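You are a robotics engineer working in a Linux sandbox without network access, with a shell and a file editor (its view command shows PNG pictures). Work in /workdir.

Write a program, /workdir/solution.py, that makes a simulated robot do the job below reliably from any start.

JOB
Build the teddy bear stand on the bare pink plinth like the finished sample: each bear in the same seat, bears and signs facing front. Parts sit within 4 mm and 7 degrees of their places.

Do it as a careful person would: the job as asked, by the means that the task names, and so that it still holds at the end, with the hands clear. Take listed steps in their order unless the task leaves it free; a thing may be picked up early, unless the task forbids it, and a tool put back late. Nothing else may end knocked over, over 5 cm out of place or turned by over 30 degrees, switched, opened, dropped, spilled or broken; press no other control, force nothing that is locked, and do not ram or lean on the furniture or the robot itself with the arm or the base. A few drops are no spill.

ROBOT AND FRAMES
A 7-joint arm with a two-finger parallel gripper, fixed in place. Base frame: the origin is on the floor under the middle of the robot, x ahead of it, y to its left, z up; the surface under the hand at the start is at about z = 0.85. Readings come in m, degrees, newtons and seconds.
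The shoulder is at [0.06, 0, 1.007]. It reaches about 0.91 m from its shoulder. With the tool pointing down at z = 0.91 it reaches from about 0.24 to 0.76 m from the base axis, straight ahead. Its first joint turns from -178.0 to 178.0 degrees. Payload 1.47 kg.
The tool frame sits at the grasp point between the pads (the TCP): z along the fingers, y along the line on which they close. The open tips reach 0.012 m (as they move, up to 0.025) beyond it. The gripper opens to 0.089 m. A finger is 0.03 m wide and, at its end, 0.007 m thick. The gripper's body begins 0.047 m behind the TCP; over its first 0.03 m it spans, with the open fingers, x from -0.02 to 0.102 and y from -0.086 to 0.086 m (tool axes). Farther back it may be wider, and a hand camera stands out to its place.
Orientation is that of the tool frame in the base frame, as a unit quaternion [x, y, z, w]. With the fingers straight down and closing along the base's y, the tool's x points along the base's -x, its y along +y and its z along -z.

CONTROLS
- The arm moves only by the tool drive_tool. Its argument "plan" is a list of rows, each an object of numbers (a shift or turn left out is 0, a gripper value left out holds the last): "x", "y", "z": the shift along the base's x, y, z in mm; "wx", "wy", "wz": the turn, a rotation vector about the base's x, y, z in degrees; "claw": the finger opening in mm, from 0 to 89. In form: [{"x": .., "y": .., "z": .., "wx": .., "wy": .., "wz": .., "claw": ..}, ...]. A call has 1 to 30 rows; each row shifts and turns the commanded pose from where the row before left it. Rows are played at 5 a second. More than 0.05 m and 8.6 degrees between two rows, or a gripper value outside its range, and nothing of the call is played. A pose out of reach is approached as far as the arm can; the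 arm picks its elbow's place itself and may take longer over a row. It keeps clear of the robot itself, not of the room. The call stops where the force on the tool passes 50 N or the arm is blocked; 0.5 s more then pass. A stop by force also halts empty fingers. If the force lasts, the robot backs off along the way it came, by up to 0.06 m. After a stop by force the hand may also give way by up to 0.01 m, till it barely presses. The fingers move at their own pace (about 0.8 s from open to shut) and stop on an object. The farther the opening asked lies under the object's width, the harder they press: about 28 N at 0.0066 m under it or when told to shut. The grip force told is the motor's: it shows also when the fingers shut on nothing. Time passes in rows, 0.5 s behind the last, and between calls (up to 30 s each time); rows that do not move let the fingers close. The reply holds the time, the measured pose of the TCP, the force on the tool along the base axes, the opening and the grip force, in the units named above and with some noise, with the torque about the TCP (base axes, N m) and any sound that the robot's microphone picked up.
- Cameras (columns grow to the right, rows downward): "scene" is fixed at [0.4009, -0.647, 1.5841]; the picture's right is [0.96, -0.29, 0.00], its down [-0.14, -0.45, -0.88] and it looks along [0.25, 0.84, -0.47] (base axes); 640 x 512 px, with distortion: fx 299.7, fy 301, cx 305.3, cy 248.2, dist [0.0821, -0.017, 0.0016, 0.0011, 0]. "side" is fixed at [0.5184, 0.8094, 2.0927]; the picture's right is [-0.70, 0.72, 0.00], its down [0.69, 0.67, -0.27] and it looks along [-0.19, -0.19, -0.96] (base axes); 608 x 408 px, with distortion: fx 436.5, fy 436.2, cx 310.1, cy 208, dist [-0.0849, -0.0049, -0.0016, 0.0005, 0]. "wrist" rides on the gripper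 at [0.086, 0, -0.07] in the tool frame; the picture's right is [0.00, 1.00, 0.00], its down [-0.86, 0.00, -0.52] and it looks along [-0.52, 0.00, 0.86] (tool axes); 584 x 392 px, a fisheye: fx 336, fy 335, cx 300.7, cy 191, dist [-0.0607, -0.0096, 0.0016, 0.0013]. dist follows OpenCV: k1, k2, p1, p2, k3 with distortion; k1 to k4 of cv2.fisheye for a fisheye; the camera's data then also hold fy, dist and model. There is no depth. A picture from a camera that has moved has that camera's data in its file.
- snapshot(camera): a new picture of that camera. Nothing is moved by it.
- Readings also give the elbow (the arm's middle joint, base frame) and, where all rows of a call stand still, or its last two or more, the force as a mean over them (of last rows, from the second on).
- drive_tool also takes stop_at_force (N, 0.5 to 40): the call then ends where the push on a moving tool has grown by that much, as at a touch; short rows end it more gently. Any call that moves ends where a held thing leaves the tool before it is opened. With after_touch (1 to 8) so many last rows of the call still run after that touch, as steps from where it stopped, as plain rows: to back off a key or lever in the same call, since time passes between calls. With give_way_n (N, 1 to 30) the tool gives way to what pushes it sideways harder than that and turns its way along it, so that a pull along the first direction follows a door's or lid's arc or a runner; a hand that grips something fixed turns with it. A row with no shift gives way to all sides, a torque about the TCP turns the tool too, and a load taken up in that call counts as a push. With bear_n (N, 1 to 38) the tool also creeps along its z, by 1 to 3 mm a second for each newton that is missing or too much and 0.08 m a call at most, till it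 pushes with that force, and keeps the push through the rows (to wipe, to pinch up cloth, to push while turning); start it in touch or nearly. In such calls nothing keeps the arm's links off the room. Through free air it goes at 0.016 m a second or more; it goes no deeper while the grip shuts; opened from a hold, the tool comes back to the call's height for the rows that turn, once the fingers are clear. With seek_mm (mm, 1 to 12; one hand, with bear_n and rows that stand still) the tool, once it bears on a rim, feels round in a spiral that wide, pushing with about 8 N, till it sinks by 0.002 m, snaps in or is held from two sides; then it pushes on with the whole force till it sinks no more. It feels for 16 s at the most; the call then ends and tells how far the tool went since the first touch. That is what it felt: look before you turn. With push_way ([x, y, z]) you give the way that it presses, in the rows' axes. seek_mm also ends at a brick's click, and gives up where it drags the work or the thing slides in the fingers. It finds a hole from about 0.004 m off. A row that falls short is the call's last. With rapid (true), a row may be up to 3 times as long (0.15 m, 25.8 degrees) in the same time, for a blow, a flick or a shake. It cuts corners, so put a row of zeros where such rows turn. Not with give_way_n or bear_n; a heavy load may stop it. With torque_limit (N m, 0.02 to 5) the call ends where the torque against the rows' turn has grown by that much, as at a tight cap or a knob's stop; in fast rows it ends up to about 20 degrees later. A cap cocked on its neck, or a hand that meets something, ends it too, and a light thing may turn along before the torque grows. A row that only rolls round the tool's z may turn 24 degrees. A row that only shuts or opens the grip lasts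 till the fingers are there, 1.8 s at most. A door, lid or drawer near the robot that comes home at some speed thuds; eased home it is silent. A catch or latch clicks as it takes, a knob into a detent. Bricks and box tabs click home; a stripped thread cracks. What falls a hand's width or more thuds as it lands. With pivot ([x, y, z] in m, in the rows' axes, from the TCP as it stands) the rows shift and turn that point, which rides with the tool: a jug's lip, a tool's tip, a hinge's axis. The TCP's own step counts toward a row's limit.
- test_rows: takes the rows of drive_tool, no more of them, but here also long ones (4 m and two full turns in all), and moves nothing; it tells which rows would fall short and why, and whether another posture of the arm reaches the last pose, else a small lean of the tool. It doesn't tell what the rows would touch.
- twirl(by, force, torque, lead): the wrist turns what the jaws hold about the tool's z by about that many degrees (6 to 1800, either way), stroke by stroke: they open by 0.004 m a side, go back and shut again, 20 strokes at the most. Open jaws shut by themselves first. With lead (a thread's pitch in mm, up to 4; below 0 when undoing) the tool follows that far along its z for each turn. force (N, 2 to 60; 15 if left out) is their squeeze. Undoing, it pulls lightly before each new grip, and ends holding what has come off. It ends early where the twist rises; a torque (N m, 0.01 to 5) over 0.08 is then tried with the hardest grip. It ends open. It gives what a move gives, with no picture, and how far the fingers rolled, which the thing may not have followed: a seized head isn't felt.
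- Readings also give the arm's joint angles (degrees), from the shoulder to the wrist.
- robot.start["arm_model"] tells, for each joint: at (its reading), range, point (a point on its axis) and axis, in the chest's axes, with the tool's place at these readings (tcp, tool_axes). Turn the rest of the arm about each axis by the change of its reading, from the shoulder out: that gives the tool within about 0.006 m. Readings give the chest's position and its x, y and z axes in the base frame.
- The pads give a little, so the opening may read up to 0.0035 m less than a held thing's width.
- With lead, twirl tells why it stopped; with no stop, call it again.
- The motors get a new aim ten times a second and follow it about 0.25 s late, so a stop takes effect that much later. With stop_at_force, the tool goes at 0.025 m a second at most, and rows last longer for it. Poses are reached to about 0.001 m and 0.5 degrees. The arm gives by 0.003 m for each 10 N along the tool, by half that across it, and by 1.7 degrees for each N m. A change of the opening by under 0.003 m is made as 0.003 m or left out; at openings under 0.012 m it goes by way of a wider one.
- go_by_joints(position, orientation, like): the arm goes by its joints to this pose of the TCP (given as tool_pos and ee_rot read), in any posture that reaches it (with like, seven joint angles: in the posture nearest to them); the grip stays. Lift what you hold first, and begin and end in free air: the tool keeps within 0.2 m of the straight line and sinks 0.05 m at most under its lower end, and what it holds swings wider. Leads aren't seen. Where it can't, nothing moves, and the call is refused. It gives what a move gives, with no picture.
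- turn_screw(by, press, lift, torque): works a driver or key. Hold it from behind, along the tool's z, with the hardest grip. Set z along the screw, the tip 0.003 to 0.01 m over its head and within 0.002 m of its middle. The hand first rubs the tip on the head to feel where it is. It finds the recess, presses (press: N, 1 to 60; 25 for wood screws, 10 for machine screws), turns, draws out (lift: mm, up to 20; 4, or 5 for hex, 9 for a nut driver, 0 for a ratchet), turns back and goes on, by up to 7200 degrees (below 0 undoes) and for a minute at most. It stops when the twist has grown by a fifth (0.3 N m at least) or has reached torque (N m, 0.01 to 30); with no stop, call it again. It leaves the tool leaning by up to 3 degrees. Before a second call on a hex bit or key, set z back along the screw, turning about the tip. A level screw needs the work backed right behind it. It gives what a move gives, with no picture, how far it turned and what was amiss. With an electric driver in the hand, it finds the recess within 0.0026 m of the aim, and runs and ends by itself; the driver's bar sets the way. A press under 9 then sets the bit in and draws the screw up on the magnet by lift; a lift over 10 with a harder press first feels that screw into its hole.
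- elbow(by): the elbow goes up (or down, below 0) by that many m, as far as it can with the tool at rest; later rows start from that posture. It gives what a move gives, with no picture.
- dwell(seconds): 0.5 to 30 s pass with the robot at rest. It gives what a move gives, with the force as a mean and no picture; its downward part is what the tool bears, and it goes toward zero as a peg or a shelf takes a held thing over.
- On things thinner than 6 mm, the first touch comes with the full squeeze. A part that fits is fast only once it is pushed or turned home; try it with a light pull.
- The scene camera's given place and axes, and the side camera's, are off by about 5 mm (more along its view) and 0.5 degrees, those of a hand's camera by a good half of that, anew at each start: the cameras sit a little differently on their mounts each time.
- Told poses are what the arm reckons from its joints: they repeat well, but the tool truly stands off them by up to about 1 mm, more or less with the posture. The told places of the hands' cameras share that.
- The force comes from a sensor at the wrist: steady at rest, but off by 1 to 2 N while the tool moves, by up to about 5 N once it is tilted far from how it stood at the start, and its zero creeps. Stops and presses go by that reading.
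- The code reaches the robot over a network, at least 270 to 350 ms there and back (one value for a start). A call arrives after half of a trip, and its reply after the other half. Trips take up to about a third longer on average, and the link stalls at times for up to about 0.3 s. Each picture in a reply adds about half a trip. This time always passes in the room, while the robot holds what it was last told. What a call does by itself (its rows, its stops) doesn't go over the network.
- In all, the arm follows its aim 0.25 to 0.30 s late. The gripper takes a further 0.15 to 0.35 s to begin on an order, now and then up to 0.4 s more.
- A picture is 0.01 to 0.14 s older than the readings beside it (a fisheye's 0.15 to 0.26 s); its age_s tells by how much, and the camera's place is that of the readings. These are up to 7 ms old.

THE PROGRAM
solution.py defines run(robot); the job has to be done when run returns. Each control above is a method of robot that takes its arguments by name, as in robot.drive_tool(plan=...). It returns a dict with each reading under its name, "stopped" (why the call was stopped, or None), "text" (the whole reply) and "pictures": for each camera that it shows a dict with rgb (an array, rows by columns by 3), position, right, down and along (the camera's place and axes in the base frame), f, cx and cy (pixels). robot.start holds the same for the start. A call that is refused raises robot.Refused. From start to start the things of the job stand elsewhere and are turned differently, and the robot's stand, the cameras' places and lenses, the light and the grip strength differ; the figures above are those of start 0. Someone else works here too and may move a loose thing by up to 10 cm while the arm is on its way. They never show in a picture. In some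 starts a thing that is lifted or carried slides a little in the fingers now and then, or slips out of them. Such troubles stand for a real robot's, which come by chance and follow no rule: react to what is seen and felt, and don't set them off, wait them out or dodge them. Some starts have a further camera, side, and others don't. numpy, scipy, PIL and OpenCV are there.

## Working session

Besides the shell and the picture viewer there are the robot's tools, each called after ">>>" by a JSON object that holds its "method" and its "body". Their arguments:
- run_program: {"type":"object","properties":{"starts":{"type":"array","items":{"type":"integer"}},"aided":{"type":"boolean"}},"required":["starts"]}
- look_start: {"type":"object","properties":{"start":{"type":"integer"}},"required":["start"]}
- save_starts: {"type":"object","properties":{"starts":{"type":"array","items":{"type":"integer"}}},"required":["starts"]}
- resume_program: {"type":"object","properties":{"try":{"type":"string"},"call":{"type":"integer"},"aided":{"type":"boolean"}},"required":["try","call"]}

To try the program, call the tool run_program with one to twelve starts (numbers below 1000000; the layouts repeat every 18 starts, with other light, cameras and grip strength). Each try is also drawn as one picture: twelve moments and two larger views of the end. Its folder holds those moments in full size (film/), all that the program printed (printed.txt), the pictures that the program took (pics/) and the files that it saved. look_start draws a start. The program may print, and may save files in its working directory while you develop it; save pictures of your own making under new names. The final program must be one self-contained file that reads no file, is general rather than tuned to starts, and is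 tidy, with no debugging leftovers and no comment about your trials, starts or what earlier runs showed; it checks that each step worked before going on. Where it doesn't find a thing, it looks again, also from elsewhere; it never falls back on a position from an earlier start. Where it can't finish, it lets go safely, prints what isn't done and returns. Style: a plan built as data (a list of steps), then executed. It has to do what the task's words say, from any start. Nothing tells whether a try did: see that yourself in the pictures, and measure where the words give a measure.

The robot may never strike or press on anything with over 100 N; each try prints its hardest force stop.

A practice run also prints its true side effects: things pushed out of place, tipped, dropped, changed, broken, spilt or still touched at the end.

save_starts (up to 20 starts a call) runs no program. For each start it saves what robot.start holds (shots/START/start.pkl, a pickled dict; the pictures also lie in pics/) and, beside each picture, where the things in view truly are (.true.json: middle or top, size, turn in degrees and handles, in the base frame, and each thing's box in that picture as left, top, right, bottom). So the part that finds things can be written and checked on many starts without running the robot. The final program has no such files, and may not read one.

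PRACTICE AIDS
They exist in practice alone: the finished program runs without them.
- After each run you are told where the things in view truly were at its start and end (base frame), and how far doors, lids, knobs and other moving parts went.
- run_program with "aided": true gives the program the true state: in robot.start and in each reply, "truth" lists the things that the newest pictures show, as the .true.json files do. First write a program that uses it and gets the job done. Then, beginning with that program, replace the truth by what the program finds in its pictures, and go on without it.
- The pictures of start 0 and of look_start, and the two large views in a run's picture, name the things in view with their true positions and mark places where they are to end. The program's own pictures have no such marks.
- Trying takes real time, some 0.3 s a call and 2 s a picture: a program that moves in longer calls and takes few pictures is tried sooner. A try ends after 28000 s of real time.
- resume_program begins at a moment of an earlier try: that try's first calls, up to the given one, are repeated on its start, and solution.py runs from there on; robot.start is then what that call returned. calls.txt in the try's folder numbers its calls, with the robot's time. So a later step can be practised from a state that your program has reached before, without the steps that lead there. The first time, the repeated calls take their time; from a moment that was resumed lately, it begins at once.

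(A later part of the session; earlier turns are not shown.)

```bash
cd /workdir && cat src/c_vision.py src/d_scene.py
```

```text
# ---------------------------------------------------------------- seeing

# Colour relative to the table's, and the least and most of it that light and shade leave.
PALETTE = {
    'table': ((1, 1, 1), 0.55, 1.3), 'white': ((0.94, 0.96, 1.07), 0.6, 1.5),
    'plinth': ((1.03, 0.5, 0.7), 0.5, 1.25), 'rose': ((1.21, 1.03, 1.22), 0.7, 1.2),
    'red': ((0.75, 0.26, 0.32), 0.5, 1.5), 'pink': ((0.9, 0.66, 0.82), 0.55, 1.35),
    'yellow': ((0.81, 0.72, 0.4), 0.55, 1.4), 'purple': ((0.55, 0.45, 0.78), 0.5, 1.5),
    'brown': ((0.55, 0.41, 0.33), 0.5, 1.4), 'lemon': ((1.1, 1.01, 0.18), 0.5, 1.3), 'stick': ((0.95, 0.92, 0.98), 0.5, 1.4),
    'berry': ((0.78, 0.39, 0.52), 0.5, 1.4),
    'wood': ((0.81, 0.69, 0.53), 0.65, 1.3), 'hole': ((0.42, 0.41, 0.41), 0.4, 1.6),
    'socket': ((0.36, 0.17, 0.23), 0.3, 1.6), 'dark': ((0.3, 0.26, 0.22), 0, 1.3),
    'floor': ((0.29, 0.31, 0.36), 0.2, 1.9),
}
EVEN = 0.3  # a fit to a paint that speaks neither for nor against it
UPRIGHT = np.array([10 * MM, 10 * MM, 0.3 * MM, 0.1 * DEG, 0.1 * DEG, 20 * DEG])


def tool_pose(reading):
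    return frame(Rotation.from_quat(reading['ee_rot']).as_matrix(), reading['tool_pos'])


class Camera:
    """What all wrist pictures share: the lens, the colour cast and how the camera sits on its mount."""

    def __init__(self, picture):
        self.focal = np.array([picture['f'], picture['fy']])
        self.middle = np.array([picture['cx'], picture['cy']])
        self.bend = np.r_[picture['dist'][3::-1], 1]
        self.mount = np.eye(4)
        self.seats, self.tints = [], []
        self.level = 170.0

    @staticmethod
    def told(picture):
        axes = np.array([picture['right'], picture['down'], picture['along']]).T
        return frame(Rotation.from_matrix(axes).as_matrix(), picture['position'])

    @property
    def seat(self):
        """The camera's told pose in the tool frame."""
        return twist(np.median(self.seats, axis=0))

    def project(self, points):
        off = np.hypot(points[..., 0], points[..., 1]) + 1e-12
        angle = np.minimum(np.arctan2(off, points[..., 2]), 1.6)
        return points[..., :2] * (angle * np.polyval(self.bend, angle ** 2) / off)[..., None] * self.focal + self.middle

    def white(self, rgb):
        """The table's colour in this picture. The first pictures that show much of it settle its tint."""
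        pixels = rgb[::3, ::3].reshape(-1, 3) + 1.0
        light = pixels.mean(1)
        tint = pixels / light[:, None]
        pale = (tint.min(1) > 0.55 * tint.max(1)) & (light > max(60, np.median(light))) & (pixels.max(1) < 252)
        if not self.tints or (len(self.tints) < 9 and pale.mean() > 0.25):
            self.tints.append(np.median(tint[pale] if pale.any() else tint, axis=0))
        cast = np.median(self.tints, axis=0)
        table = (np.abs(tint - cast).max(1) < 0.03) & (light > 60)
        if table.mean() > 0.03:
            self.level = np.percentile(light[table], 60)
        return (cast * self.level).astype(np.float32)


class View:
    """One wrist picture."""

    def __init__(self, camera, picture, reading):
        self.camera, self.rgb, self.told = camera, picture['rgb'], camera.told(picture)
        seat = inv(tool_pose(reading)) @ self.told
        camera.seats.append(np.r_[seat[:3, 3], rotvec(seat[:3, :3])])
        self.tool = self.told @ inv(camera.seat)
        self.white = camera.white(self.rgb)
        self.shade = 0.45 if self.tool[2, 3] < TABLE + 0.25 else 1  # what a hand this low leaves of the light
        self.maps = {}
        hidden = np.zeros(self.rgb.shape[:2], np.uint8)
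        for corners in fingers(reading['opening']).at(self.tool).corners():
            cv2.fillConvexPoly(hidden, cv2.convexHull(self.project(corners).astype(np.int32)), 1)
        hidden[[0, -12]], hidden[-12:], hidden[:, [0, -1]] = 1, 1, 1
        self.open = cv2.dilate(hidden, np.ones((11, 11), np.uint8)) == 0

    @property
    def pose(self):
        return self.told @ self.camera.mount

    @property
    def eye(self):
        return self.pose[:3, 3]

    def project(self, points):
        return self.camera.project(apply(inv(self.pose), points))

    def pick(self, image, pixels):
        """The image's values at these pixels; its border stands for what lies outside."""
        rows, columns = image.shape[:2]
        return image[np.clip(pixels[..., 1] + 0.5, 0, rows - 1).astype(int),
                     np.clip(pixels[..., 0] + 0.5, 0, columns - 1).astype(int)]

    def shows(self, points):
        return self.pick(self.open, self.project(points))

    def like(self, paint):
        """For each pixel, from 0 to 1, how well it fits the paint."""
        if paint not in self.maps:
            colour, least, most = PALETTE[paint]
            colour = np.float32(colour)
            seen = cv2.GaussianBlur(self.rgb.astype(np.float32), (0, 0), 0.7)
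            sound = (seen < 250).astype(np.float32)
            seen /= self.white
            burnt = cv2.split((1 - sound) * seen / colour)
            amount = (sound * seen) @ colour / (sound @ colour ** 2 + 1e-6)
            amount = np.clip(np.max([amount, *burnt], axis=0), least * self.shade, most)
            miss = seen - np.minimum(amount[..., None] * colour, 255 / self.white)
            paler = np.float32(unit(1 - colour * colour.sum() / (colour @ colour)))
            gloss = (miss @ paler) ** 2
            far = ((miss * miss) @ np.ones(3, np.float32) - gloss) / 0.03 ** 2 + gloss / (0.025 + 0.22 * colour.std()) ** 2
            fit = 1 / (1 + (far / 2) ** 2)
            if paint == 'white':
                fit *= fit / (fit + self.like('table') / 2 + 1e-3)
            self.maps[paint] = np.where(self.open, fit, EVEN).astype(np.float16)
        return self.maps[paint]

    def contour(self, shape):
        """Visible outline points, their pixels and outward normals, pixels a metre outwards, and paints."""
        eye = self.eye
        pixel = np.linalg.norm(shape.centre[0] - eye) / self.camera.focal[0]
        points, tangents, pieces = shape.outline(eye, 2.5 * pixel)
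        out = unit(np.cross(tangents, points - eye))
        out *= np.sign(((points - shape.centre[pieces]) * out).sum(1))[:, None]
        inner, _ = shape.cast(eye, points - 0.6 * pixel * out - eye)
        outer, depth = shape.cast(eye, points + 0.9 * pixel * out - eye)
        paints = np.r_[shape.paint, ['air']]
        pixels = self.project(points)
        keep = (inner == pieces) & (paints[outer] != paints[pieces]) & (depth > 0.98) & self.pick(self.open, pixels)
        points, pixels, out = points[keep], pixels[keep], out[keep]
        normals = unit(self.project(points + 1e-4 * unit(tangents[keep])) - pixels)[:, ::-1] * [1, -1]
        gain = ((self.project(points + 1e-4 * out) - pixels) * normals).sum(1) / 1e-4
        return points, pixels, normals * np.sign(gain)[:, None], out * np.abs(gain)[:, None], paints[pieces[keep]]

    def edges(self, pixels, normals, paints, reach):
        """How far along each normal the paint's edge lies, and how clear that edge is (0 to 1)."""
        steps = np.arange(-reach - 2, reach + 2.1, 0.5)
        lines = (pixels[:, None] + steps[:, None] * normals[:, None]).astype(np.float32)
        side = np.float32(normals[:, None, ::-1] * [1, -1])
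        image = self.rgb.astype(np.float32)
        tones = sum(cv2.remap(image, lines + k * side, None, cv2.INTER_LINEAR) for k in (-1, 0, 1)) / 3 / self.white
        slope = np.gradient(tones, axis=1) * 2
        sharp = np.linalg.norm(2 * slope - slope.mean(2, keepdims=True), axis=2)
        inside = np.zeros_like(sharp)
        for paint in set(paints):
            k = paints == paint
            inside[k] = self.pick(self.like(paint), lines[k] - 2 * normals[k, None])
        merit = np.sqrt(sharp) * (0.35 + inside) * np.exp(-0.5 * (steps / reach) ** 2) * self.pick(self.open, lines)
        merit[:, 1:-1] *= (sharp[:, 1:-1] >= sharp[:, :-2]) & (sharp[:, 1:-1] >= sharp[:, 2:])
        best, row = merit[:, 4:-4].argmax(1) + 4, np.arange(len(pixels))
        window = best[:, None] + np.arange(-4, 5)
        rise = np.gradient(tones ** 2.2, axis=1)
        weight = (rise[row[:, None], window] * rise[row, best][:, None]).sum(2)
        weight = np.maximum(weight - 0.25 * weight.max(1, keepdims=True), 0) + 1e-12
        clear = np.clip(sharp[row, best] / 0.03 - 0.5, 0, 1) * (merit[row, best] > 0)
        return (weight * steps[window]).sum(1) / weight.sum(1), clear * np.clip(0.3 + 2 * inside[row, best], 0, 1)


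def fit(shape, pose, views, slack=UPRIGHT, about=None, hiding=None, reaches=(5, 4, 3, 2, 2), mount=False):
    """Moves the pose till the shape's outline lies on the pictures' edges, and with mount the camera too.

    slack tells how far the pose may be off, along and round the axes of the frame about.
    Gives the pose and the share of the outline that lies on an edge.
    """
    about = pose if about is None else about
    camera, local, share = views[0].camera, inv(about) @ pose, 0
    slack = np.r_[slack, [4 * MM] * 3 + [0.5 * DEG] * 3 if mount else [1e-9] * 6]
    moved = np.zeros(12)
    for reach in reaches:
        placed = shape.at(about @ local)
        rows, misses, clears, weights, bounds = [], [], [], [], []
        for view in views:
            points, pixels, normals, gain, paints = view.contour(placed + hiding if hiding else placed)
            if len(points) < 5:
                continue
            miss, clear = view.edges(pixels, normals, paints, reach)
            rows.append(np.hstack([sign * part @ axes[:3, :3] for sign, axes in ((1, about), (-1, view.pose))
                                   for part in (gain, np.cross(points - axes[:3, 3], gain))]))
            misses.append(miss)
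            clears.append(clear)
            weights.append(clear * min(1, 40 / len(miss)))
            bounds.append(np.hypot(0.5, 0.4 * MM * np.linalg.norm(gain, axis=1)))
        if not rows:
            return pose, 0
        rows, misses, clears, weights, bounds = map(np.concatenate, (rows, misses, clears, weights, bounds))
        step = np.zeros(12)
        for _ in range(6):
            weight = weights / bounds ** 2 / (1 + ((misses - rows @ step) / np.maximum(bounds, reach / 2 - 0.5)) ** 2)
            step = np.linalg.solve(rows.T * weight @ rows + np.diag(slack ** -2),
                                   rows.T * weight @ misses - moved / slack ** 2)
        moved += step
        about = about @ twist(step[:6])
        camera.mount = camera.mount @ twist(step[6:])
        share = np.mean(clears * (np.abs(misses - rows @ step) < 1.3 * bounds))
    return about @ local, share


def resemblance(shape, view, shifts):
    """How well the picture's colours fit the shape, from -1 to 1, at each of these shifts of it."""
    corners = shape.corners().reshape(-1, 3)
    middle, size = (corners.min(0) + corners.max(0)) / 2, np.linalg.norm(np.ptp(corners, axis=0))
    across = np.linalg.svd((middle - view.eye)[None])[2][1:]
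    line = np.linspace(-0.55, 0.55, 40) * size
    points = middle + lattice(line, line) @ across
    pieces, _ = shape.cast(view.eye, points - view.eye)
    solid = pieces >= 0
    ring = ndimage.binary_dilation(solid.reshape(40, 40), iterations=2).ravel() & ~solid
    paints = np.where(solid, shape.paint[pieces], '')
    areas = [(paint, paints == paint, np.sqrt((paints == paint).sum())) for paint in set(paints) - {''}]
    total = sum(weight for _, _, weight in areas) + 1e-9
    pixels, moves = view.project(points), view.project(middle + shifts) - view.project(middle)
    score = np.zeros(len(shifts))
    for paint, area, weight in areas + [(shape.paint[0], ring, -0.6 * total)]:
        fits = view.pick(view.like(paint), pixels[area] + moves[:, None])
        score += (fits.mean(1, dtype=np.float32) - EVEN) * weight / total
    return score / 0.88


def match(shape, poses, views, shifts):
    """The best of these poses at the best of these shifts, and its resemblance."""
    scores = np.array([np.mean([resemblance(shape.at(pose), view, shifts) for view in views], 0) for pose in poses])
    i, j = np.unravel_index(scores.argmax(), scores.shape)
    return shifted(poses[i], shifts[j]), scores[i, j]


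def slides(radius, count=6):
    line = np.linspace(-radius, radius, 2 * count + 1)
    return lattice(line, line, [0])


def turns(pose, angles):
    return [frame(euler(z=angle) @ pose[:3, :3], pose[:3, 3]) for angle in angles]


def chart(paint, points, views):
    """For each point, how well the pictures that show it agree on this paint there."""
    votes, voters = np.zeros(len(points)), np.zeros(len(points))
    for view in views:
        near = np.flatnonzero(np.abs(points - view.eye).max(1) < 0.7)
        pixels = view.project(points[near])
        seen = view.pick(view.open, pixels)
        votes[near] += view.pick(view.like(paint), pixels) * seen
        voters[near] += seen
    return votes / (voters + 0.5)


def blobs(paint, height, size, table, views):
    """Places over the table with a patch of this paint, about this size, at this height; the clearest first."""
    cell = max(4 * MM, size / 4)
    line = (np.arange(4 * int(0.55 / cell)) + 0.5) * cell - 1.1
    coarse = chart('table', lattice(line[1::4], line[1::4], [table]), views).reshape(len(line) // 4, -1)
    top = np.kron(ndimage.gaussian_filter(coarse, (0.03 + size) / cell / 4), np.ones((4, 4)))
    points, patch = lattice(line, line, [table + height]), np.zeros_like(top)
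    patch[top > 0.02] = chart(paint, points[top.ravel() > 0.02], views)
    score = ndimage.gaussian_filter(patch, size / cell) - ndimage.gaussian_filter(patch, 2.5 * size / cell)
    peaks = np.flatnonzero((score == ndimage.maximum_filter(score, int(3 * size / cell))) & (score > 0.02) & (top > 0.1))
    return points[peaks[np.argsort(-score.ravel()[peaks])]]


# ---------------------------------------------------------------- what stands where

@dataclass(eq=False)
class Thing:
    name: str
    kind: Kind
    pose: np.ndarray = None  # where it was last seen; None while it is lost or in the hand
    built: bool = False

    @property
    def middle(self):
        return apply(self.pose, self.kind.bulk.centre.mean(0))


@dataclass(eq=False)
class Sighting:
    pose: np.ndarray
    colour: float
    outline: float

    @property
    def merit(self):
        return self.colour * self.outline

    @property
    def sure(self):
        return self.colour > 0.15 and self.outline > 0.38 and self.merit > 0.12 or self.colour > 0 and self.outline > 0.7


def best_views(point, views, count=3):
    """The views that show this point best: near, central and not behind the fingers."""
    around = point + lattice(*[[-0.025, 0, 0.025]] * 3)

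    def cost(view):
        aside = np.linalg.norm(view.project(point) - view.camera.middle) / 400
        return np.linalg.norm(point - view.eye) * (1 + aside ** 2) + 1 - view.shows(around).mean()
    return sorted((view for view in views if view.shows(point)), key=cost)[:count]


def judge(kind, pose, views, slack=UPRIGHT, hiding=None):
    """Fits a thing to the pictures from this pose on."""
    pose, outline = fit(kind.shape, pose, views, slack, hiding=hiding)
    return Sighting(pose, match(kind.shape, [pose], views, np.zeros((1, 3)))[1], outline)


def sight(kind, poses, views, radius, slack=UPRIGHT, hiding=None):
    """Looks for a thing within the radius of one of these poses."""
    pose, colour = match(kind.shape, poses, views, slides(radius, 5))
    if colour < 0.1:
        return Sighting(pose, colour, 0)
    pose, _ = match(kind.shape, turns(pose, (0, -5, 5)), views, slides(radius / 5, 3))
    return judge(kind, pose, views, slack, hiding)


def lettered_side(kind, pose, views):
    """The sign's pose with its front on the side that bears the lettering."""
    points = apply(pose, lattice(np.linspace(-14, 14, 15), [0], np.linspace(128, 148, 11)) * MM)
    vote = 0
    for view in views:
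        facing = -unit(view.eye - points.mean(0)) @ pose[:3, 1]
        if view.shows(points).all():
            tones = view.pick(view.rgb, view.project(points))[:, 1] / view.white[1]
            vote += facing ** 3 * (min(tones.std(), 0.12) - 0.06)
    return pose if vote >= 0 else pose @ spot(yaw=180)


class Scene:
    """The things of the job, and the room that everything else on the table takes up."""

    def __init__(self, table):
        self.table = table
        self.plinth, self.sample = Thing('plinth', PLINTH), Thing('sample', SAMPLE)
        kinds = {**{name: kind for name, (kind, _) in FRAME.items()}, **SIGNS, **BEARS}
        self.parts = {name: Thing(name, kind) for name, kind in kinds.items()}
        self.things = [self.plinth, self.sample, Thing('holder', HOLDER), *self.parts.values()]
        self.clutter = np.zeros((0, 3))

    def others(self, thing=None):
        return [other for other in self.things if other is not thing and other.pose is not None]

    def hiding(self, thing, pose):
        """The known things near this pose, as something that can only hide the thing."""
        near = [other.kind.shape.at(other.pose) for other in self.others(thing)
                if np.linalg.norm(other.middle - pose[:3, 3]) < 0.22]
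        return joined(near).blank() if near else None

    def taken(self, thing, pose):
        bulk, bulks = thing.kind.bulk.at(pose), [other.kind.bulk.at(other.pose) for other in self.others(thing)]
        return any(min(other.distance(bulk.centre).min(), bulk.distance(other.centre).min()) < 0 for other in bulks)

    def detect(self, thing, views):
        """The surest sighting of the thing standing on the table, where no known thing stands; or None."""
        kind, (height, size) = thing.kind, thing.kind.patch
        found = []
        for centre in blobs(kind.shape.paint[0], kind.foot + height, size, self.table, views)[:12]:
            pose, seeing = frame(origin=centre - height * UP), best_views(centre, views)
            if not seeing or (size < 0.03 and self.taken(thing, pose)):
                continue
            seen = sight(kind, turns(pose, range(0, 360 // kind.sides, 15)), seeing, 1.4 * size)
            print('   ', thing.name, centre.round(3), round(seen.colour, 2), round(seen.outline, 2))  #D
            if seen.sure and not self.taken(thing, seen.pose):
                found.append(seen)
                if seen.merit > 0.3:
                    break
        best = max(found, key=lambda seen: seen.merit, default=None)
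        if best and kind.lettered:
            best.pose = lettered_side(kind, best.pose, views)
        return best

    def carve(self, views):
        """Takes as clutter all room over the table through which no picture shows table, floor or a known thing."""
        cell = 0.01
        line, heights = np.arange(-1.1, 1.1, cell), self.table + np.arange(0.015, 0.3, cell)
        points = lattice(line, line, heights)
        radius = np.hypot(points[:, 0], points[:, 1])
        left, seen = np.flatnonzero((radius > 0.3) & (radius < 1.05)), np.zeros(len(points), np.uint8)
        for view in views:
            depth = self.free_depth(view)
            pixels = view.project(points[left])
            shown = view.pick(view.open, pixels)
            seen[left] += shown
            left = left[~shown | (np.linalg.norm(points[left] - view.eye, axis=1) > view.pick(depth, pixels))]
        solid = np.zeros(len(points), bool)
        solid[left] = seen[left] > 1
        solid = ndimage.binary_opening(solid.reshape(len(line), len(line), -1), np.ones((2, 2, 2)))
        solid &= ndimage.binary_dilation(solid[..., :4].any(2))[..., None]
        solid = ndimage.binary_propagation(solid & (heights == heights[0]), mask=solid)
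        self.clutter = points[(solid & ~ndimage.binary_erosion(solid)).ravel()]

    def free_depth(self, view):
        """For each pixel, how far from the camera there is surely nothing unknown."""
        def patches(mask, gaps, least):
            mask = cv2.morphologyEx(mask.astype(np.uint8), cv2.MORPH_OPEN, np.ones((3, 3)))
            mask = cv2.morphologyEx(mask, cv2.MORPH_CLOSE, np.ones((gaps, gaps)))
            return cv2.morphologyEx(mask, cv2.MORPH_OPEN, np.ones((least, least)))
        bare = patches((view.like('table') > 0.6) | (view.rgb.min(2) > 248), 5, 7) | patches(view.like('floor') > 0.6, 9, 45)
        depth = cv2.dilate(bare, np.ones((3, 3))).astype(np.float32) * 9
        for thing in self.others():
            bulk = thing.kind.bulk.at(thing.pose)
            for i, centre in enumerate(bulk.centre):
                bulk.half = thing.kind.bulk.half + 4 * MM
                outline = cv2.convexHull(view.project(bulk.part(i).skin(0.03)).astype(np.int32))
                inside = cv2.fillConvexPoly(np.zeros_like(bare), outline, 1) > 0
                depth[inside] = np.maximum(depth[inside], np.linalg.norm(centre - view.eye) + np.linalg.norm(bulk.half[i]))
        return depth

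    def obstacles(self, but=None):
        return np.vstack([self.clutter] + [apply(other.pose, skin_of(other.kind)) for other in self.others(but)])

    def move_plinth(self, pose):
        change = pose @ inv(self.plinth.pose)
        for thing in self.others():
            if thing.built or thing is self.plinth:
                thing.pose = change @ thing.pose


@functools.lru_cache(None)
def skin_of(kind):
    return kind.bulk.skin(8 * MM) if kind is SAMPLE else kind.shape.skin()


def read_sample(pose, views, kinds, places):
    """Which of these kinds the sample has at each of these places, and the least lead over another reading."""
    scores = np.zeros((len(places), len(kinds)))
    for i, place in enumerate(places):
        for j, kind in enumerate(kinds.values()):
            seeing = best_views(apply(pose @ place, kind.patch[0] * UP), views)
            scores[i, j] = match(kind.shape, [pose @ place], seeing, slides(3 * MM, 1))[1] if seeing else 0
    rows, chosen = linear_sum_assignment(-scores)
    kept = scores[rows, chosen]
    swapped = scores[:, chosen] + scores[:, chosen].T - kept - kept[:, None]
    return [list(kinds)[j] for j in chosen], -swapped[np.triu_indices(len(places), 1)].max()
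```

```bash
cd /workdir && cat src/e_motion.py src/y_debug.py dev/make.py dev/lib.py dev/d.sh
```

```text
# ---------------------------------------------------------------- reach and room

class Trouble(Exception):
    """A move or a check did not go as it should."""


class Arm:
    """The arm's kinematics, with the elbow up."""
    MAST = np.array([-0.13, 0.17])  # the post on the robot's own stand

    def __init__(self, start):
        model, chest = start['arm_model'], frame(np.array(start['chest axes']).T, start['chest position'])
        self.zero, self.range = np.array(model['at']) * DEG, np.array(model['range']) * DEG
        self.points, self.axes = apply(chest, np.array(model['point'])), unit(model['axis'] @ chest[:3, :3].T)
        self.tool = chest @ frame(Rotation.from_matrix(np.array(model['tool_axes']).T).as_matrix(), model['tcp'])
        self.shoulder = self.points[0] * [1, 1, 0]

    def polar(self, pose):
        """The pose's bearing, radius and height, and how far its camera is turned from straight outwards."""
        x, y, z = pose[:3, 3] - self.shoulder
        bearing, side = np.arctan2(y, x), np.arctan2(pose[0, 1], -pose[1, 1])
        return np.array([bearing, np.hypot(x, y), z, (side - bearing + np.pi) % (2 * np.pi) - np.pi])

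    def point(self, bearing, radius, height):
        return self.shoulder + [radius * np.cos(bearing), radius * np.sin(bearing), height]

    def forward(self, joints):
        moved, points, axes = np.eye(4), [], []
        for point, axis, angle in zip(self.points, self.axes, joints - self.zero):
            points.append(apply(moved, point))
            axes.append(moved[:3, :3] @ axis)
            turn = rot(axis * angle)
            moved = moved @ frame(turn, point - turn @ point)
        tool = moved @ self.tool
        return tool, np.array(points), np.array(axes)

    def joints(self, pose):
        """Joint angles that reach the pose with room to spare, or None."""
        bearing, _, _, roll = self.polar(pose)
        joints = np.array([bearing, 0.3, 0, 1.5, 0, 1.3, -roll])
        for _ in range(25):
            tool, points, axes = self.forward(joints)
            miss = np.r_[pose[:3, 3] - tool[:3, 3], 0.3 * rotvec(pose[:3, :3] @ tool[:3, :3].T)]
            if np.linalg.norm(miss) < 0.5 * MM:
                spare = np.minimum(joints - self.range[:, 0], self.range[:, 1] - joints) / DEG
                from_mast = np.linalg.norm(points[3:, :2] - self.MAST, axis=1).min()
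                return joints if spare.min() > 18 and joints[3] < 143 * DEG and from_mast > 0.14 else None
            jacobian = np.vstack([np.cross(axes, tool[:3, 3] - points).T, 0.3 * axes.T])
            jacobian[:, 2] = 0
            change = jacobian.T @ np.linalg.solve(jacobian @ jacobian.T + 1e-4 * np.eye(6), miss)
            joints += change * min(1, 0.5 / np.abs(change).max())
        return None

    def reaches(self, *poses):
        return all(self.joints(pose) is not None for pose in poses)

    def raised(self, pose, height, pull=0):
        """The pose at this height or its own, drawn in by the pull and as far as its reach needs; or None."""
        bearing, radius, own, _ = self.polar(pose)
        for inwards in np.arange(pull, 0.3, 0.015):
            high = frame(pose[:3, :3], self.point(bearing, radius - inwards, max(own, height)))
            if self.reaches(high):
                return high
        return None

    def sweep(self, start, end):
        """Poses on an arc round the shoulder that turn the hand within the range of its last joint."""
        a, b = self.polar(start), self.polar(end)
        turn = (b - a) @ [1, 0, 0, 1]
        distance, angle = gap(start, end)
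        if angle < 20:
            turn = 0
        tilt = rotvec(start[:3, :3].T @ rot(-turn * UP) @ end[:3, :3])
        count = int(max(distance / 0.025, (abs(turn) + np.linalg.norm(tilt)) / DEG / 7)) + 1
        return [frame(rot(turn * t * UP) @ start[:3, :3] @ rot(tilt * t), self.point(*(a + (b - a) * t)[:3]))
                for t in np.linspace(0, 1, count + 1)[1:]]


class Room:
    """Finds grips and routes that keep the hand, and what it holds, clear of the scene."""

    def __init__(self, arm, scene, but=None):
        self.arm, self.table, self.points = arm, scene.table, scene.obstacles(but)

    def clearance(self, body, poses):
        """The least distance, up to 0.03 m, between the scene and this body or the wrist at these poses."""
        corners = body.corners().reshape(-1, 3)
        least, low, high = 0.03, corners.min(0) - 0.03, corners.max(0) + 0.03
        for pose in poses:
            local = apply(inv(pose), self.points)
            local = local[((local > low) & (local < high)).all(1)]
            back = unit((self.arm.shoulder - pose[:3, 3]) * [1, 1, 0])
            wrist = pose[:3, 3] - 0.25 * pose[:3, 2] + 0.076 * unit(back - pose[:3, 2] * (back @ pose[:3, 2]))
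            tall = self.points[self.points[:, 2] > wrist[2] - 0.09]
            along = np.clip((tall - wrist) @ back, 0, 0.15)
            least = min(least, body.distance(local).min(initial=1),
                        np.linalg.norm(tall - wrist - along[:, None] * back, axis=1).min(initial=1) - 0.055)
        return least

    def route(self, start, end, body):
        """Up, across and down, as low as leaves room to spare."""
        best, best_cost = None, np.inf
        tight = min(0.01, self.clearance(body, [start, end]) - MM)
        floor = self.table + 0.02 + max(pose[2, 3] - apply(pose, body.corners())[..., 2].min() for pose in (start, end))
        lowest = max(floor, min(start[2, 3], end[2, 3]))
        for cost, rise, pull in sorted((rise + 1.5 * pull, rise, pull)
                                       for rise in np.arange(0, 0.26, 0.025) for pull in (0, 0.05, 0.1)):
            if cost >= best_cost:
                break
            first, last = (self.arm.raised(pose, lowest + rise, pull) for pose in (start, end))
            if first is None or last is None:
                continue
            up, across, down = self.arm.sweep(start, first), self.arm.sweep(first, last), self.arm.sweep(last, end)
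            room, legs = self.clearance(body, [first] + across), self.clearance(body, up + down)
            cost += 15 * max(0, 0.018 - room) + 30 * max(0, tight - legs) + (min(room, legs) < min(tight, 2 * MM))
            if cost < best_cost and self.arm.reaches(*across[::2]):
                best, best_cost = up + across + down, cost
        print('    route', round(best_cost, 3), best and round(max(p[2, 3] for p in best), 3), round(tight, 4))  #D
        if best_cost >= 1:
            raise Trouble('no clear way')
        return best

    def spread(self, grip, poses):
        """The opening that leaves most room round the part and the fingers at these poses, and that room."""
        options = []
        for side in (8 * MM, 4.5 * MM):
            opening = min(grip.width + 2 * side, 0.088)
            room = self.clearance(PALM + fingers(opening), poses)
            options.append((min(room, 1.5 * side), opening))
            if room > 1.5 * side:
                break
        return max(options)[::-1]

    def choose(self, kind, pose, places):
        """The best grip on a part at this pose that also serves at one of the places, and that place; or None."""
        options = []
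        for grip, place in itertools.product(kind.grips, places):
            take, put = pose @ grip.pose, place @ grip.pose
            rolls = np.array([self.arm.polar(take)[3], self.arm.polar(put)[3]]) / np.pi
            if max(take[2, 2], put[2, 2]) < -0.5:
                options.append((grip.cost + 0.5 * (rolls ** 2).sum() + 0.3 * np.ptp(rolls), grip, place, take, put))
        best, best_cost, at_take = None, np.inf, {}
        for cost, grip, place, take, put in sorted(options, key=lambda option: option[0]):
            if cost >= best_cost:
                break
            if grip not in at_take:
                poses = [take, backed(take, 0.025), backed(take, APPROACH), shifted(take, lift_of(kind))]
                low = apply(take, fingers(grip.width).corners())[..., 2].min() - self.table
                at_take[grip] = self.spread(grip, poses)[1] if low > 0.5 * MM and self.arm.reaches(*poses[::3]) else -1
            poses = [put, shifted(put, lift_of(kind))]
            if at_take[grip] < MM or not self.arm.reaches(*poses):
                continue
            rooms = np.array([at_take[grip], self.spread(grip, poses)[1]])
            cost += (((0.012 - rooms) / 0.006) ** 2).sum()
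            if rooms.min() > MM and cost < best_cost:
                best, best_cost = (grip, place), cost
                note = rooms  #D
        if best:  #D
            print('    grip', round(best_cost, 2), note.round(4), 'lean', round(np.arcsin((best[0].pose)[2, 0]) / DEG), 'w', round(best[0].width, 4), 'roll', [round(self.arm.polar(p @ best[0].pose)[3] / DEG) for p in (pose, best[1])])  #D
        return best


APPROACH = 0.06


def backed(pose, by):
    return shifted(pose, -by * pose[:3, 2])


def lift_of(kind):
    """The straight way up that frees a part from its place."""
    return (kind.sunk + 0.015) * UP




import pickle, sys, traceback, time as _time
class Logged:
    NAMES = {'plinth': 'bear stand plinth', 'sample': 'finished sample', 'holder': 'post holder', 'left post': 'short post', 'right post': 'short post'}
    def __init__(s, robot):
        s.robot, s.start, s.Refused, s.log, s.truth, s.n = robot, robot.start, robot.Refused, [('start', {}, s.pack(robot.start))], robot.start.get('truth'), 0
    def pack(s, r):
        r = dict(r); r['pictures'] = {k: {**p, 'rgb': cv2.imencode('.png', p['rgb'])[1]} for k, p in (r.get('pictures') or {}).items() if k == 'wrist'}
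        return r
    def __getattr__(s, name):
        def call(**kw):
            r = getattr(s.robot, name)(**kw); s.log.append((name, kw, s.pack(r)))
            if name == 'snapshot':
                s.truth = r.get('truth'); print('  [pic %d call %d]' % (s.n, len(s.log) - 1)); s.n += 1
            if r.get('stopped'): print('  [call %d stopped: %s]' % (len(s.log) - 1, r['stopped'][:45]))
            snd = [l for l in r['text'].split('\n') if 'sound' in l or 'heard' in l]
            if snd: print('  [call %d %s]' % (len(s.log) - 1, snd))
            return r
        return call
    def off(s, thing, pose):
        name = s.NAMES.get(thing.name, 'pocket bear' if 'bear' in thing.name else thing.name)
        c = thing.kind.bulk.at(pose).corners().reshape(-1, 3); c = apply(pose, np.array([0, 0, thing.kind.bulk.corners()[..., 2].max() / 2]))
        ts = [t for t in s.truth or [] if t['name'] == name]
        if not ts: return ''
        t = min(ts, key=lambda t: np.linalg.norm(c - t['centre'])); sym = 360 / thing.kind.sides
        return 'TRUE off %s yaw %.1f tilt %s' % (((c - t['centre']) / MM).round(1), (np.arctan2(pose[1, 0], pose[0, 0]) / DEG - t.get('yaw', 0) + sym / 2) % sym - sym / 2, t.get('tilt'))
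    def __enter__(s):
        s.out = sys.stdout; sys.stdout = open('debug.txt', 'w', buffering=1); s.t = _time.process_time()
    def __exit__(s, kind, err, tb):
        if err: traceback.print_exception(err, file=sys.stdout)
        sys.stdout = s.out; pickle.dump(s.log, open('log.pkl', 'wb'))
        print('cpu', round(_time.process_time() - s.t), 'pics', s.n, repr(err))
        return True
import glob,sys
final=len(sys.argv)>1
src=''.join(open(f).read() for f in sorted(glob.glob('/workdir/src/[a-x]_*.py' if final else '/workdir/src/[a-y]_*.py')))
if final: src=''.join(l for l in src.splitlines(True) if not l.rstrip().endswith('#D'))
open('/workdir/solution.py','w').write(src); compile(src,'s','exec'); print(len(src.splitlines()),'lines')
import pickle,glob,time,sys
exec(''.join(open(f).read() for f in sorted(glob.glob('/workdir/src/[a-y]_*.py'))))
np.set_printoptions(precision=3,suppress=True,linewidth=170)
def alltruth(L):
    out=[]
    for r in L:
        for t in r.get('truth') or []:
            if not any(o['name']==t['name'] and np.linalg.norm(np.array(o['centre'])-t['centre'])<0.004 for o in out): out.append(t)
    return out
def TP(t): return frame(euler(z=t['yaw']),(t['centre'][0],t['centre'][1],t['foot_top_z'][0]))
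def toolof(r): return frame(Rotation.from_quat(r['ee_rot']).as_matrix(),r['tool_pos'])
def load(run,s,first=()):
    L=pickle.load(open(f'/workdir/runs/{run}_start{s}/log.pkl','rb')); st=pickle.load(open(f'/workdir/shots/{s%18}/start.pkl','rb'))
    cam=Camera(st['pictures']['wrist']); View(cam,st['pictures']['wrist'],st)
    V=[View(cam,r['pictures']['wrist'],r['last']) for r in L]
    for v,r in zip(V,L): v.tag=r['tag']; v.truth=r.get('truth')
    return cam,V,alltruth(L)
def yawof(p): return np.degrees(np.arctan2(p[1,0],p[0,0]))
def err(p,t,sym=360): 
    q=TP(t); return np.r_[(p[:3,3]-q[:3,3])*1000,(yawof(p)-yawof(q)+sym/2)%sym-sym/2].round(1)
def draw(v,shs,box=None,z=2,mask=False):
    im=v.rgb[:,:,::-1].copy(); x0,y0,x1,y1=box or (0,0,584,392)
    if mask: im[cv2.morphologyEx(v.open.astype(np.uint8),cv2.MORPH_GRADIENT,np.ones((2,2)))>0]=(255,255,0)
    im=cv2.resize(im[y0:y1,x0:x1],None,fx=z,fy=z,interpolation=cv2.INTER_CUBIC)
    for sh in shs:
        for p in (v.contour(sh)[1]-[x0,y0]+0.5)*z-0.5: cv2.circle(im,(int(p[0]*16),int(p[1]*16)),14,(0,255,0),-1,cv2.LINE_AA,4)
    return im
def crop(v,sh,r=60,z=3):
    c=v.project(sh.centre.mean(0)).astype(int); c=np.clip(c,r,[584-r,392-r]); return draw(v,[sh],(c[0]-r,c[1]-r,c[0]+r,c[1]+r),z)
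def sheet(ims,n,f='/tmp/m.png'):
    ims=list(ims)
    while len(ims)%n: ims.append(ims[0]*0)
    cv2.imwrite(f,np.vstack([np.hstack(ims[i:i+n]) for i in range(0,len(ims),n)]))
def loadlog(run,s):
    L=pickle.load(open(glob.glob(f'/workdir/runs/{int(run):03d}_start{s}/log.pkl')[0],'rb'))
    for n,k,r in L:
        for p in (r.get('pictures') or {}).values():
            if p['rgb'].ndim<3: p['rgb']=cv2.imdecode(p['rgb'],1)
    return L
def views(run,s):
    L=loadlog(run,s); st=L[0][2]; cam=Camera(st['pictures']['wrist']); View(cam,st['pictures']['wrist'],st); V=[]; last=st
    for i,(n,k,r) in enumerate(L[1:],1):
        if n=='snapshot':
            v=View(cam,r['pictures']['wrist'],last); v.truth=r.get('truth'); v.call=i; v.last=last; V.append(v)
        elif 'tool_pos' in r: last=r
    return cam,V,L
def calib(cam,V,s):
    T=json.load(open(f'/workdir/shots/{s%18}/pics/000_side.true.json'))['things']; t=[t for t in T if 'plinth' in t['name']][0]
    return fit(PLINTH.shape,TP(t),V[1:4],reaches=(10,6,4,3,2,2),mount=True)
import json
def pics(V,ix,n=4,z=.7): sheet([cv2.putText(cv2.resize(V[i].rgb[:,:,::-1],None,fx=z,fy=z),str(i),(5,20),0,.7,(0,255,255),2) for i in ix],n)
#!/bin/bash
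# d.sh run start : debug from the first step on
f=$(ls /workdir/runs/$(printf %03d $1)_start$2/debug.txt)
awk '/^left post [0-9]/{p=1} p' $f | sed -e 's/  *\]/]/g;s/\[  */[/g' | awk '/^  \[pic/{printf "%s",$2; next} {print}' | cut -c1-170 | grep -v '^  File\|^    self\.\|^ *[~^]*$'
```

```bash
cd /workdir && cat src/f_builder.py
```

```text
# ---------------------------------------------------------------- the job

@dataclass
class Step:
    part: str
    place: np.ndarray  # on the plinth
    needs: tuple = ()  # the parts that bear it


def make_plan(seated, posted):
    """The steps from the ground up, given the sample's bears seat by seat and its signs socket by socket."""
    def frame_step(name, *needs):
        return Step(name, FRAME[name][1], needs)
    bearers = [(), (), (), ('long step',), ('long step',), ('square step',)]
    bears = [Step(*each) for each in zip(seated, SEATS, bearers)]
    signs = [Step(*each) for each in zip(posted, SIGN_SOCKETS)]
    return [frame_step('left post'), frame_step('right post'), frame_step('long step', 'left post', 'right post'),
            *bears[:5], frame_step('tall post'), frame_step('square step', 'tall post'), *signs, bears[5]]


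HOPS = [radius * MM * euler(z=angle)[0] for radius, count in ((0, 3), (0.9, 5), (1.8, 8))
        for angle in np.arange(count) * 360 / count]  # where to try a part that meets the rim of its hole


class Builder:
    SAFE = 0.28  # over the table, for the TCP on its way
    SETTLED = np.array([1.5 * MM, 1.5 * MM, 0.5 * MM, 0.1 * DEG, 0.1 * DEG, 0.5 * DEG])

    def __init__(self, robot):
        self.robot, self.reading, self.tool = robot, robot.start, tool_pose(robot.start)
        self.arm, self.scene = Arm(robot.start), Scene(table=0.85)
        self.camera = Camera(robot.start['pictures']['wrist'])
        self.survey = []  # the overviews taken so far
        self.held = None  # (thing, its pose in the tool frame, grip)

    # ---- moving

    def follow(self, poses, step=0.045, claw=None, **guard):
        """Drives the tool through the poses and rests there. Gives why it was stopped, or None."""
        rows, last = [], self.tool
        for pose in poses:
            shift, turn = pose[:3, 3] - last[:3, 3], rotvec(pose[:3, :3] @ last[:3, :3].T) / DEG
            count = int(np.ceil(max(np.linalg.norm(shift) / step, np.linalg.norm(turn) / 8) - 1e-3))
            rows += [dict(zip(('x', 'y', 'z', 'wx', 'wy', 'wz'), np.round(np.r_[shift / MM, turn] / count, 3)))
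                     for _ in range(count)]
            last = pose if count else last
        rows.append({'x': 0})
        if claw is not None:
            rows = [{**row, 'claw': claw / MM} for row in rows]
        for batch in np.array_split(rows, (len(rows) + 29) // 30):
            self.reading = self.robot.drive_tool(plan=list(batch), **guard)
            if self.reading['stopped']:
                break
        reached = tool_pose(self.reading)
        distance, angle = gap(reached, last)
        self.tool = last if distance < 1.5 * MM and angle < 1 and not self.reading['stopped'] else reached
        return self.reading['stopped'] or ('the arm fell short' if distance > 6 * MM or angle > 3 else None)

    def move(self, poses, **options):
        stopped = self.follow(poses, **options)
        if stopped:
            raise Trouble(stopped)

    def claw(self, opening):
        self.reading = self.robot.drive_tool(plan=[{'claw': opening / MM}])

    def body(self):
        hand = PALM + fingers(self.reading['opening'])
        return hand + self.held[0].kind.bulk.at(self.held[1]) if self.held else hand

    def go(self, pose, **options):
        """Takes the hand to the pose by a clear route."""
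        self.move(Room(self.arm, self.scene).route(self.tool, pose, self.body()), **options)

    def rise(self):
        height = self.scene.table + self.SAFE
        if self.tool[2, 3] < height - 0.01:
            high = self.arm.raised(self.tool, height)
            self.go(shifted(self.tool, (height - self.tool[2, 3]) * UP) if high is None else high)

    def fly(self, pose):
        """Takes the empty hand to a pose high over everything, with the elbow up."""
        self.rise()
        try:
            self.reading = self.robot.go_by_joints(position=list(pose[:3, 3]), like=list(self.arm.joints(pose) / DEG),
                                                   orientation=list(Rotation.from_matrix(pose[:3, :3]).as_quat()))
        except self.robot.Refused:
            print('    refused', pose[:3, 3].round(3), (self.arm.joints(pose) / DEG).round(), self.reading['joint angles'])  #D
            self.move(self.arm.sweep(self.tool, pose))
        self.tool = tool_pose(self.reading)
        if self.reading['stopped']:
            raise Trouble(self.reading['stopped'])
        self.follow([])

    # ---- looking

    def look(self):
        view = View(self.camera, self.robot.snapshot(camera='wrist')['pictures']['wrist'], self.reading)
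        self.tool = shifted(view.tool, 0.6 * (self.tool - view.tool)[:3, 3])
        return view

    def look_at(self, target, distance=0.4, turn=0, slant=10):
        """A picture of the target from high up, as near as can be to this slant and this turn from its bearing."""
        bearing = self.arm.polar(frame(origin=target))[0] / DEG
        aim = apply(self.camera.seat, np.array([0, -0.08, 1.0])) - self.camera.seat[:3, 3]
        options = lattice(np.arange(-0.08, 0.25, 0.04), np.arange(-60, 61, 15), np.arange(-36, 60, 6))
        for farther, aside, lower in options[np.argsort(np.linalg.norm(options / [0.08, 30, 15], axis=1))]:
            axes = hand_axes(bearing + turn + aside, slant + lower + 27)
            pose = frame(axes, target - axes @ (self.camera.seat[:3, 3] + (distance + farther) * aim))
            if pose[2, 3] > self.scene.table + self.SAFE - 0.01 and self.arm.reaches(pose):
                self.fly(pose)
                return self.look()
        raise Trouble('no view of that place')

    def sweep(self, bearings):
        """Pictures of the table at these bearings, by turns of its near and of its far part."""
        return [self.look_at(self.arm.point(bearing * DEG, radius, self.scene.table), distance, slant=slant)
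                for bearing, (radius, distance, slant) in zip(bearings, itertools.cycle([(0.58, 0.46, 20), (0.68, 0.42, -3)]))]

    @property
    def bearing(self):
        return self.arm.polar(self.scene.plinth.pose)[0] / DEG

    def find_plinth(self):
        """Finds the plinth, and from it how the camera sits on its mount."""
        plinth, first = self.scene.plinth, self.arm.polar(self.tool)[0] / DEG
        View(self.camera, self.robot.start['pictures']['wrist'], self.robot.start)
        self.claw(0.089)
        for aside in (0, 30, -30, 60, -60, 90, -90, 120, -120):
            view, = self.sweep([np.clip(first + aside, -140, 140)])
            seen = self.scene.detect(plinth, [view])
            if seen is None or seen.colour < 0.3:
                continue
            views = [self.look_at(seen.pose[:3, 3], 0.38, turn, slant) for turn, slant in ((-80, -20), (0, 0), (80, -20))]
            seen = sight(PLINTH, turns(seen.pose, range(0, 360, 10)), views, 0.03)
            if seen.colour > 0.4:
                plinth.pose, outline = fit(PLINTH.shape, seen.pose, views, reaches=(10, 6, 4, 3, 2, 2), mount=True)
                print('plinth', plinth.pose[:3, 3], outline, self.camera.mount[:3, 3] / MM)  #D
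                self.survey += views
                return
        raise Trouble('the plinth was not found')

    def detect_all(self, views):
        for thing in self.scene.things:
            if thing.pose is None:
                seen = self.scene.detect(thing, views)
                thing.pose = seen and seen.pose

    def study_sample(self, point):
        """Which bear has which seat and which sign which socket, if the sample stands near this point; else None."""
        pose, views = frame(origin=(*point[:2], self.scene.table)), []
        for turn, slant in ((0, 35), (35, 25), (-35, 45)):
            views.append(self.look_at(pose[:3, 3] + 0.08 * UP, 0.42, turn, slant))
            seen = sight(SAMPLE, turns(pose, range(0, 360, 20)), views, 0.15)
            if seen.sure:
                pose = seen.pose
                seated, lead = read_sample(pose, views, BEARS, SEATS)
                posted, sign_lead = read_sample(pose, views, SIGNS, SIGN_SOCKETS)
                print('sample', seated, posted, lead, sign_lead, seen.colour, seen.outline)  #D
                if min(lead, sign_lead) > 0.25:
                    self.scene.sample.pose = pose
                    self.survey += views
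                    return seated, posted
        return None

    def find_sample(self):
        for aside in (0, 55, -55, 90, -90):
            if aside:
                far = self.arm.point(np.clip(self.bearing + aside, -120, 120) * DEG, 0.85, self.scene.table)
                self.survey.append(self.look_at(far, 0.55, slant=40))
            for point in blobs('plinth', *SAMPLE.patch, self.scene.table, self.survey)[:3]:
                layout = np.linalg.norm(point - self.scene.plinth.middle) > 0.18 and self.study_sample(point)
                if layout:
                    return layout
        raise Trouble('the sample could not be read')

    def take_stock(self):
        self.find_plinth()
        self.survey += self.sweep(self.bearing + np.arange(-60, 61, 15))
        layout = self.find_sample()
        self.detect_all(self.survey)
        self.scene.carve(self.survey)
        return layout

    def check(self, thing, view, radius=0.012):
        """Whether the picture shows the thing about where it was; if so, it is there from now on."""
        kind = thing.kind
        angles = (0, -15, 15, -30, 30, 45) if kind.sides == 4 else (0, -10, 10)
        hiding = self.scene.hiding(thing, thing.pose)
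        seen = max(judge(kind, thing.pose, [view], hiding=hiding), sight(kind, turns(thing.pose, angles), [view], radius, hiding=hiding),
                   key=lambda seen: seen.outline + seen.colour / 2)
        print('    check', thing.name, round(seen.colour, 2), round(seen.outline, 2), 'moved %.1f mm %.1f deg' % tuple(np.array(gap(seen.pose, thing.pose)) * [1000, 1]), self.robot.off(thing, seen.pose))  #D
        if seen.sure:
            thing.pose = seen.pose
        return seen.sure

    def search(self, thing, near):
        """Looks for a lost thing, first near this point and then over the whole table."""
        thing.pose, thing.built = None, False
        views = []
        looks = [lambda turn=turn, slant=slant: [self.look_at(near, 0.38, turn, slant)]
                 for turn, slant in ((0, 10), (60, -15), (-60, -15)) if near is not None]
        for look in looks + [lambda: self.sweep(self.bearing + np.arange(-75, 76, 15))]:
            views += look()
            seen = self.scene.detect(thing, views)
            if seen:
                thing.pose = seen.pose
                return
        raise Trouble(f'the {thing.name} was not found')

    def check_plinth(self, view):
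        plinth = self.scene.plinth
        hiding = self.scene.hiding(plinth, plinth.pose)
        if self.held:
            carried = self.held[0].kind.shape.at(view.tool @ self.held[1]).blank()
            hiding = hiding + carried if hiding else carried
        pose, outline = fit(PLINTH.shape, plinth.pose, [view], self.SETTLED, hiding=hiding)
        print('    plinth', round(outline, 2), ((pose - plinth.pose)[:3, 3] / MM).round(1), round(gap(pose, plinth.pose)[1], 2))  #D
        if outline > 0.4:
            self.scene.move_plinth(pose)
        return outline > 0.4

    def check_held(self, view):
        """Finds how the part sits in the fingers."""
        thing, pose, grip = self.held
        soft = 3 if thing.name in BEARS else 1
        slack = np.array([3 * MM, 0.5 * MM * soft, 0.3 * MM, 0.4 * DEG * soft, 1.5 * DEG * soft, 0.4 * DEG * soft])
        pads = apply(view.tool, np.array([0, 0, fingertip(grip.width) - PAD]))
        across = view.tool[:3, 1]
        about = frame(np.array([unit(np.cross(across, UP)), across, UP]).T, pads)
        pose, outline = fit(thing.kind.shape, view.tool @ inv(grip.pose), [view], slack, about, reaches=(8, 6, 4, 3, 2))
        change = inv(about) @ pose @ grip.pose @ inv(view.tool) @ about  #D
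        print('    held', round(outline, 2), (change[:3, 3] / MM).round(1), (rotvec(change[:3, :3]) / DEG).round(1), self.robot.off(thing, pose))  #D
        self.held = thing, inv(view.tool) @ pose, grip

    # ---- handling

    def holding(self):
        return self.reading['opening'] > max(self.held[2].width - 8 * MM, 1.5 * MM)

    def pick(self, thing, places):
        """Takes the part by a grip that also serves at one of the places, and gives that place."""
        room = Room(self.arm, self.scene, but=thing)
        choice = room.choose(thing.kind, thing.pose, places)
        if choice is None:
            raise Trouble(f'no grip on the {thing.name}')
        grip, place = choice
        planned = thing.pose
        take = planned @ grip.pose
        opening, _ = room.spread(grip, [take, backed(take, 0.025)])
        self.fly(self.arm.raised(backed(take, APPROACH), self.scene.table + self.SAFE))
        self.go(backed(take, APPROACH), claw=opening)
        for near in (False, True):
            if not self.check(thing, self.look()) and not near:
                raise Trouble(f'the {thing.name} is not where it was')
            thing.pose = min(turns(thing.pose, range(0, 360, 360 // thing.kind.sides)), key=lambda p: gap(p, planned)[1])
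            take = thing.pose @ grip.pose
            if not near:
                self.move([backed(take, APPROACH - 0.005)])
            self.move([take], step=0.005, stop_at_force=8)
        self.claw(0)
        print('    grip', self.reading['opening'], round(grip.width, 4), self.reading['grasp_force'], self.reading['ft_force'])  #D
        if not -5 * MM < self.reading['opening'] - grip.width < 3 * MM or self.reading['opening'] < 1.5 * MM:
            raise Trouble(f'the fingers did not close on the {thing.name} as they should')
        self.held, thing.pose, thing.built = (thing, inv(grip.pose), grip), None, False
        self.move([shifted(self.tool, lift_of(thing.kind))], step=0.012)
        return place

    def line_up(self, place, height):
        """Brings the held part to this height over its place on the plinth, guided by the camera."""
        thing = self.held[0]
        skew = min(0.9, 0.5 * MM / thing.kind.bulk.half[0, 0] / DEG)
        for _ in range(5):
            if not self.holding():
                raise Trouble(f'the {thing.name} slipped out')
            view = self.look()
            self.check_held(view)
            self.check_plinth(view)
            part, goal = self.tool @ self.held[1], shifted(self.scene.plinth.pose @ place, height * UP)
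            distance, angle = gap(part, goal)
            if distance < 2.5 * MM and angle < skew:
                break
            self.move([goal @ inv(self.held[1]) if angle > skew else shifted(self.tool, (goal - part)[:3, 3])], step=0.01)
        return shifted(self.tool, (goal - self.tool @ self.held[1])[:3, 3])

    def put(self, place):
        """Sets the held part at this place on the plinth and lets go."""
        thing, plinth = self.held[0], self.scene.plinth
        kind = thing.kind
        height = kind.sunk + 3 * MM
        self.go(shifted(plinth.pose @ place, lift_of(kind)) @ inv(self.held[1]))
        for aside in HOPS:
            over = shifted(self.line_up(place, height), aside)
            self.follow([over, shifted(over, -(height + 3 * MM) * UP)], step=0.003, stop_at_force=6 if kind.sunk else 4)
            high = self.tool[2, 3] - over[2, 3] + height
            print('    seated', round(high / MM, 1), self.reading['ft_force'], aside / MM)  #D
            if high < 4 * MM:
                break
            self.move([shifted(self.tool, (height - high) * UP)])
        else:
            raise Trouble(f'the {thing.name} did not go home')
        self.let_go(plinth.pose @ place)
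        thing.built = True
        self.check(thing, self.look(), 0.006)

    def let_go(self, pose):
        thing, _, grip = self.held
        away = shifted(self.tool, 0.045 * UP)
        self.claw(Room(self.arm, self.scene).spread(grip, [self.tool, away])[0])
        self.held = None
        self.move([away], step=0.02)
        thing.pose = pose

    def do(self, step):
        thing = self.scene.parts[step.part]
        if thing.pose is None:
            self.search(thing, None)
        places = [step.place @ spot(yaw=angle) for angle in range(0, 360, 360 // thing.kind.sides)]
        plinth = self.scene.plinth.pose
        self.put(inv(plinth) @ self.pick(thing, [plinth @ place for place in places]))

    def run(self):
        for step in make_plan(*self.take_stock()):
            print(step.part, self.reading['clock'])  #D
            for _ in range(2):
                try:
                    self.do(step)
                    break
                except Trouble as trouble:
                    print('TROUBLE', trouble)
                    self.held = None
                    self.claw(min(0.088, self.reading['opening'] + 0.016))
                    self.follow([shifted(self.tool, 0.08 * UP)])
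                    self.scene.parts[step.part].pose = None
        self.rise()


def run(robot):
    robot = Logged(robot)  #D
    with robot:  #D
        Builder(robot).run()
```

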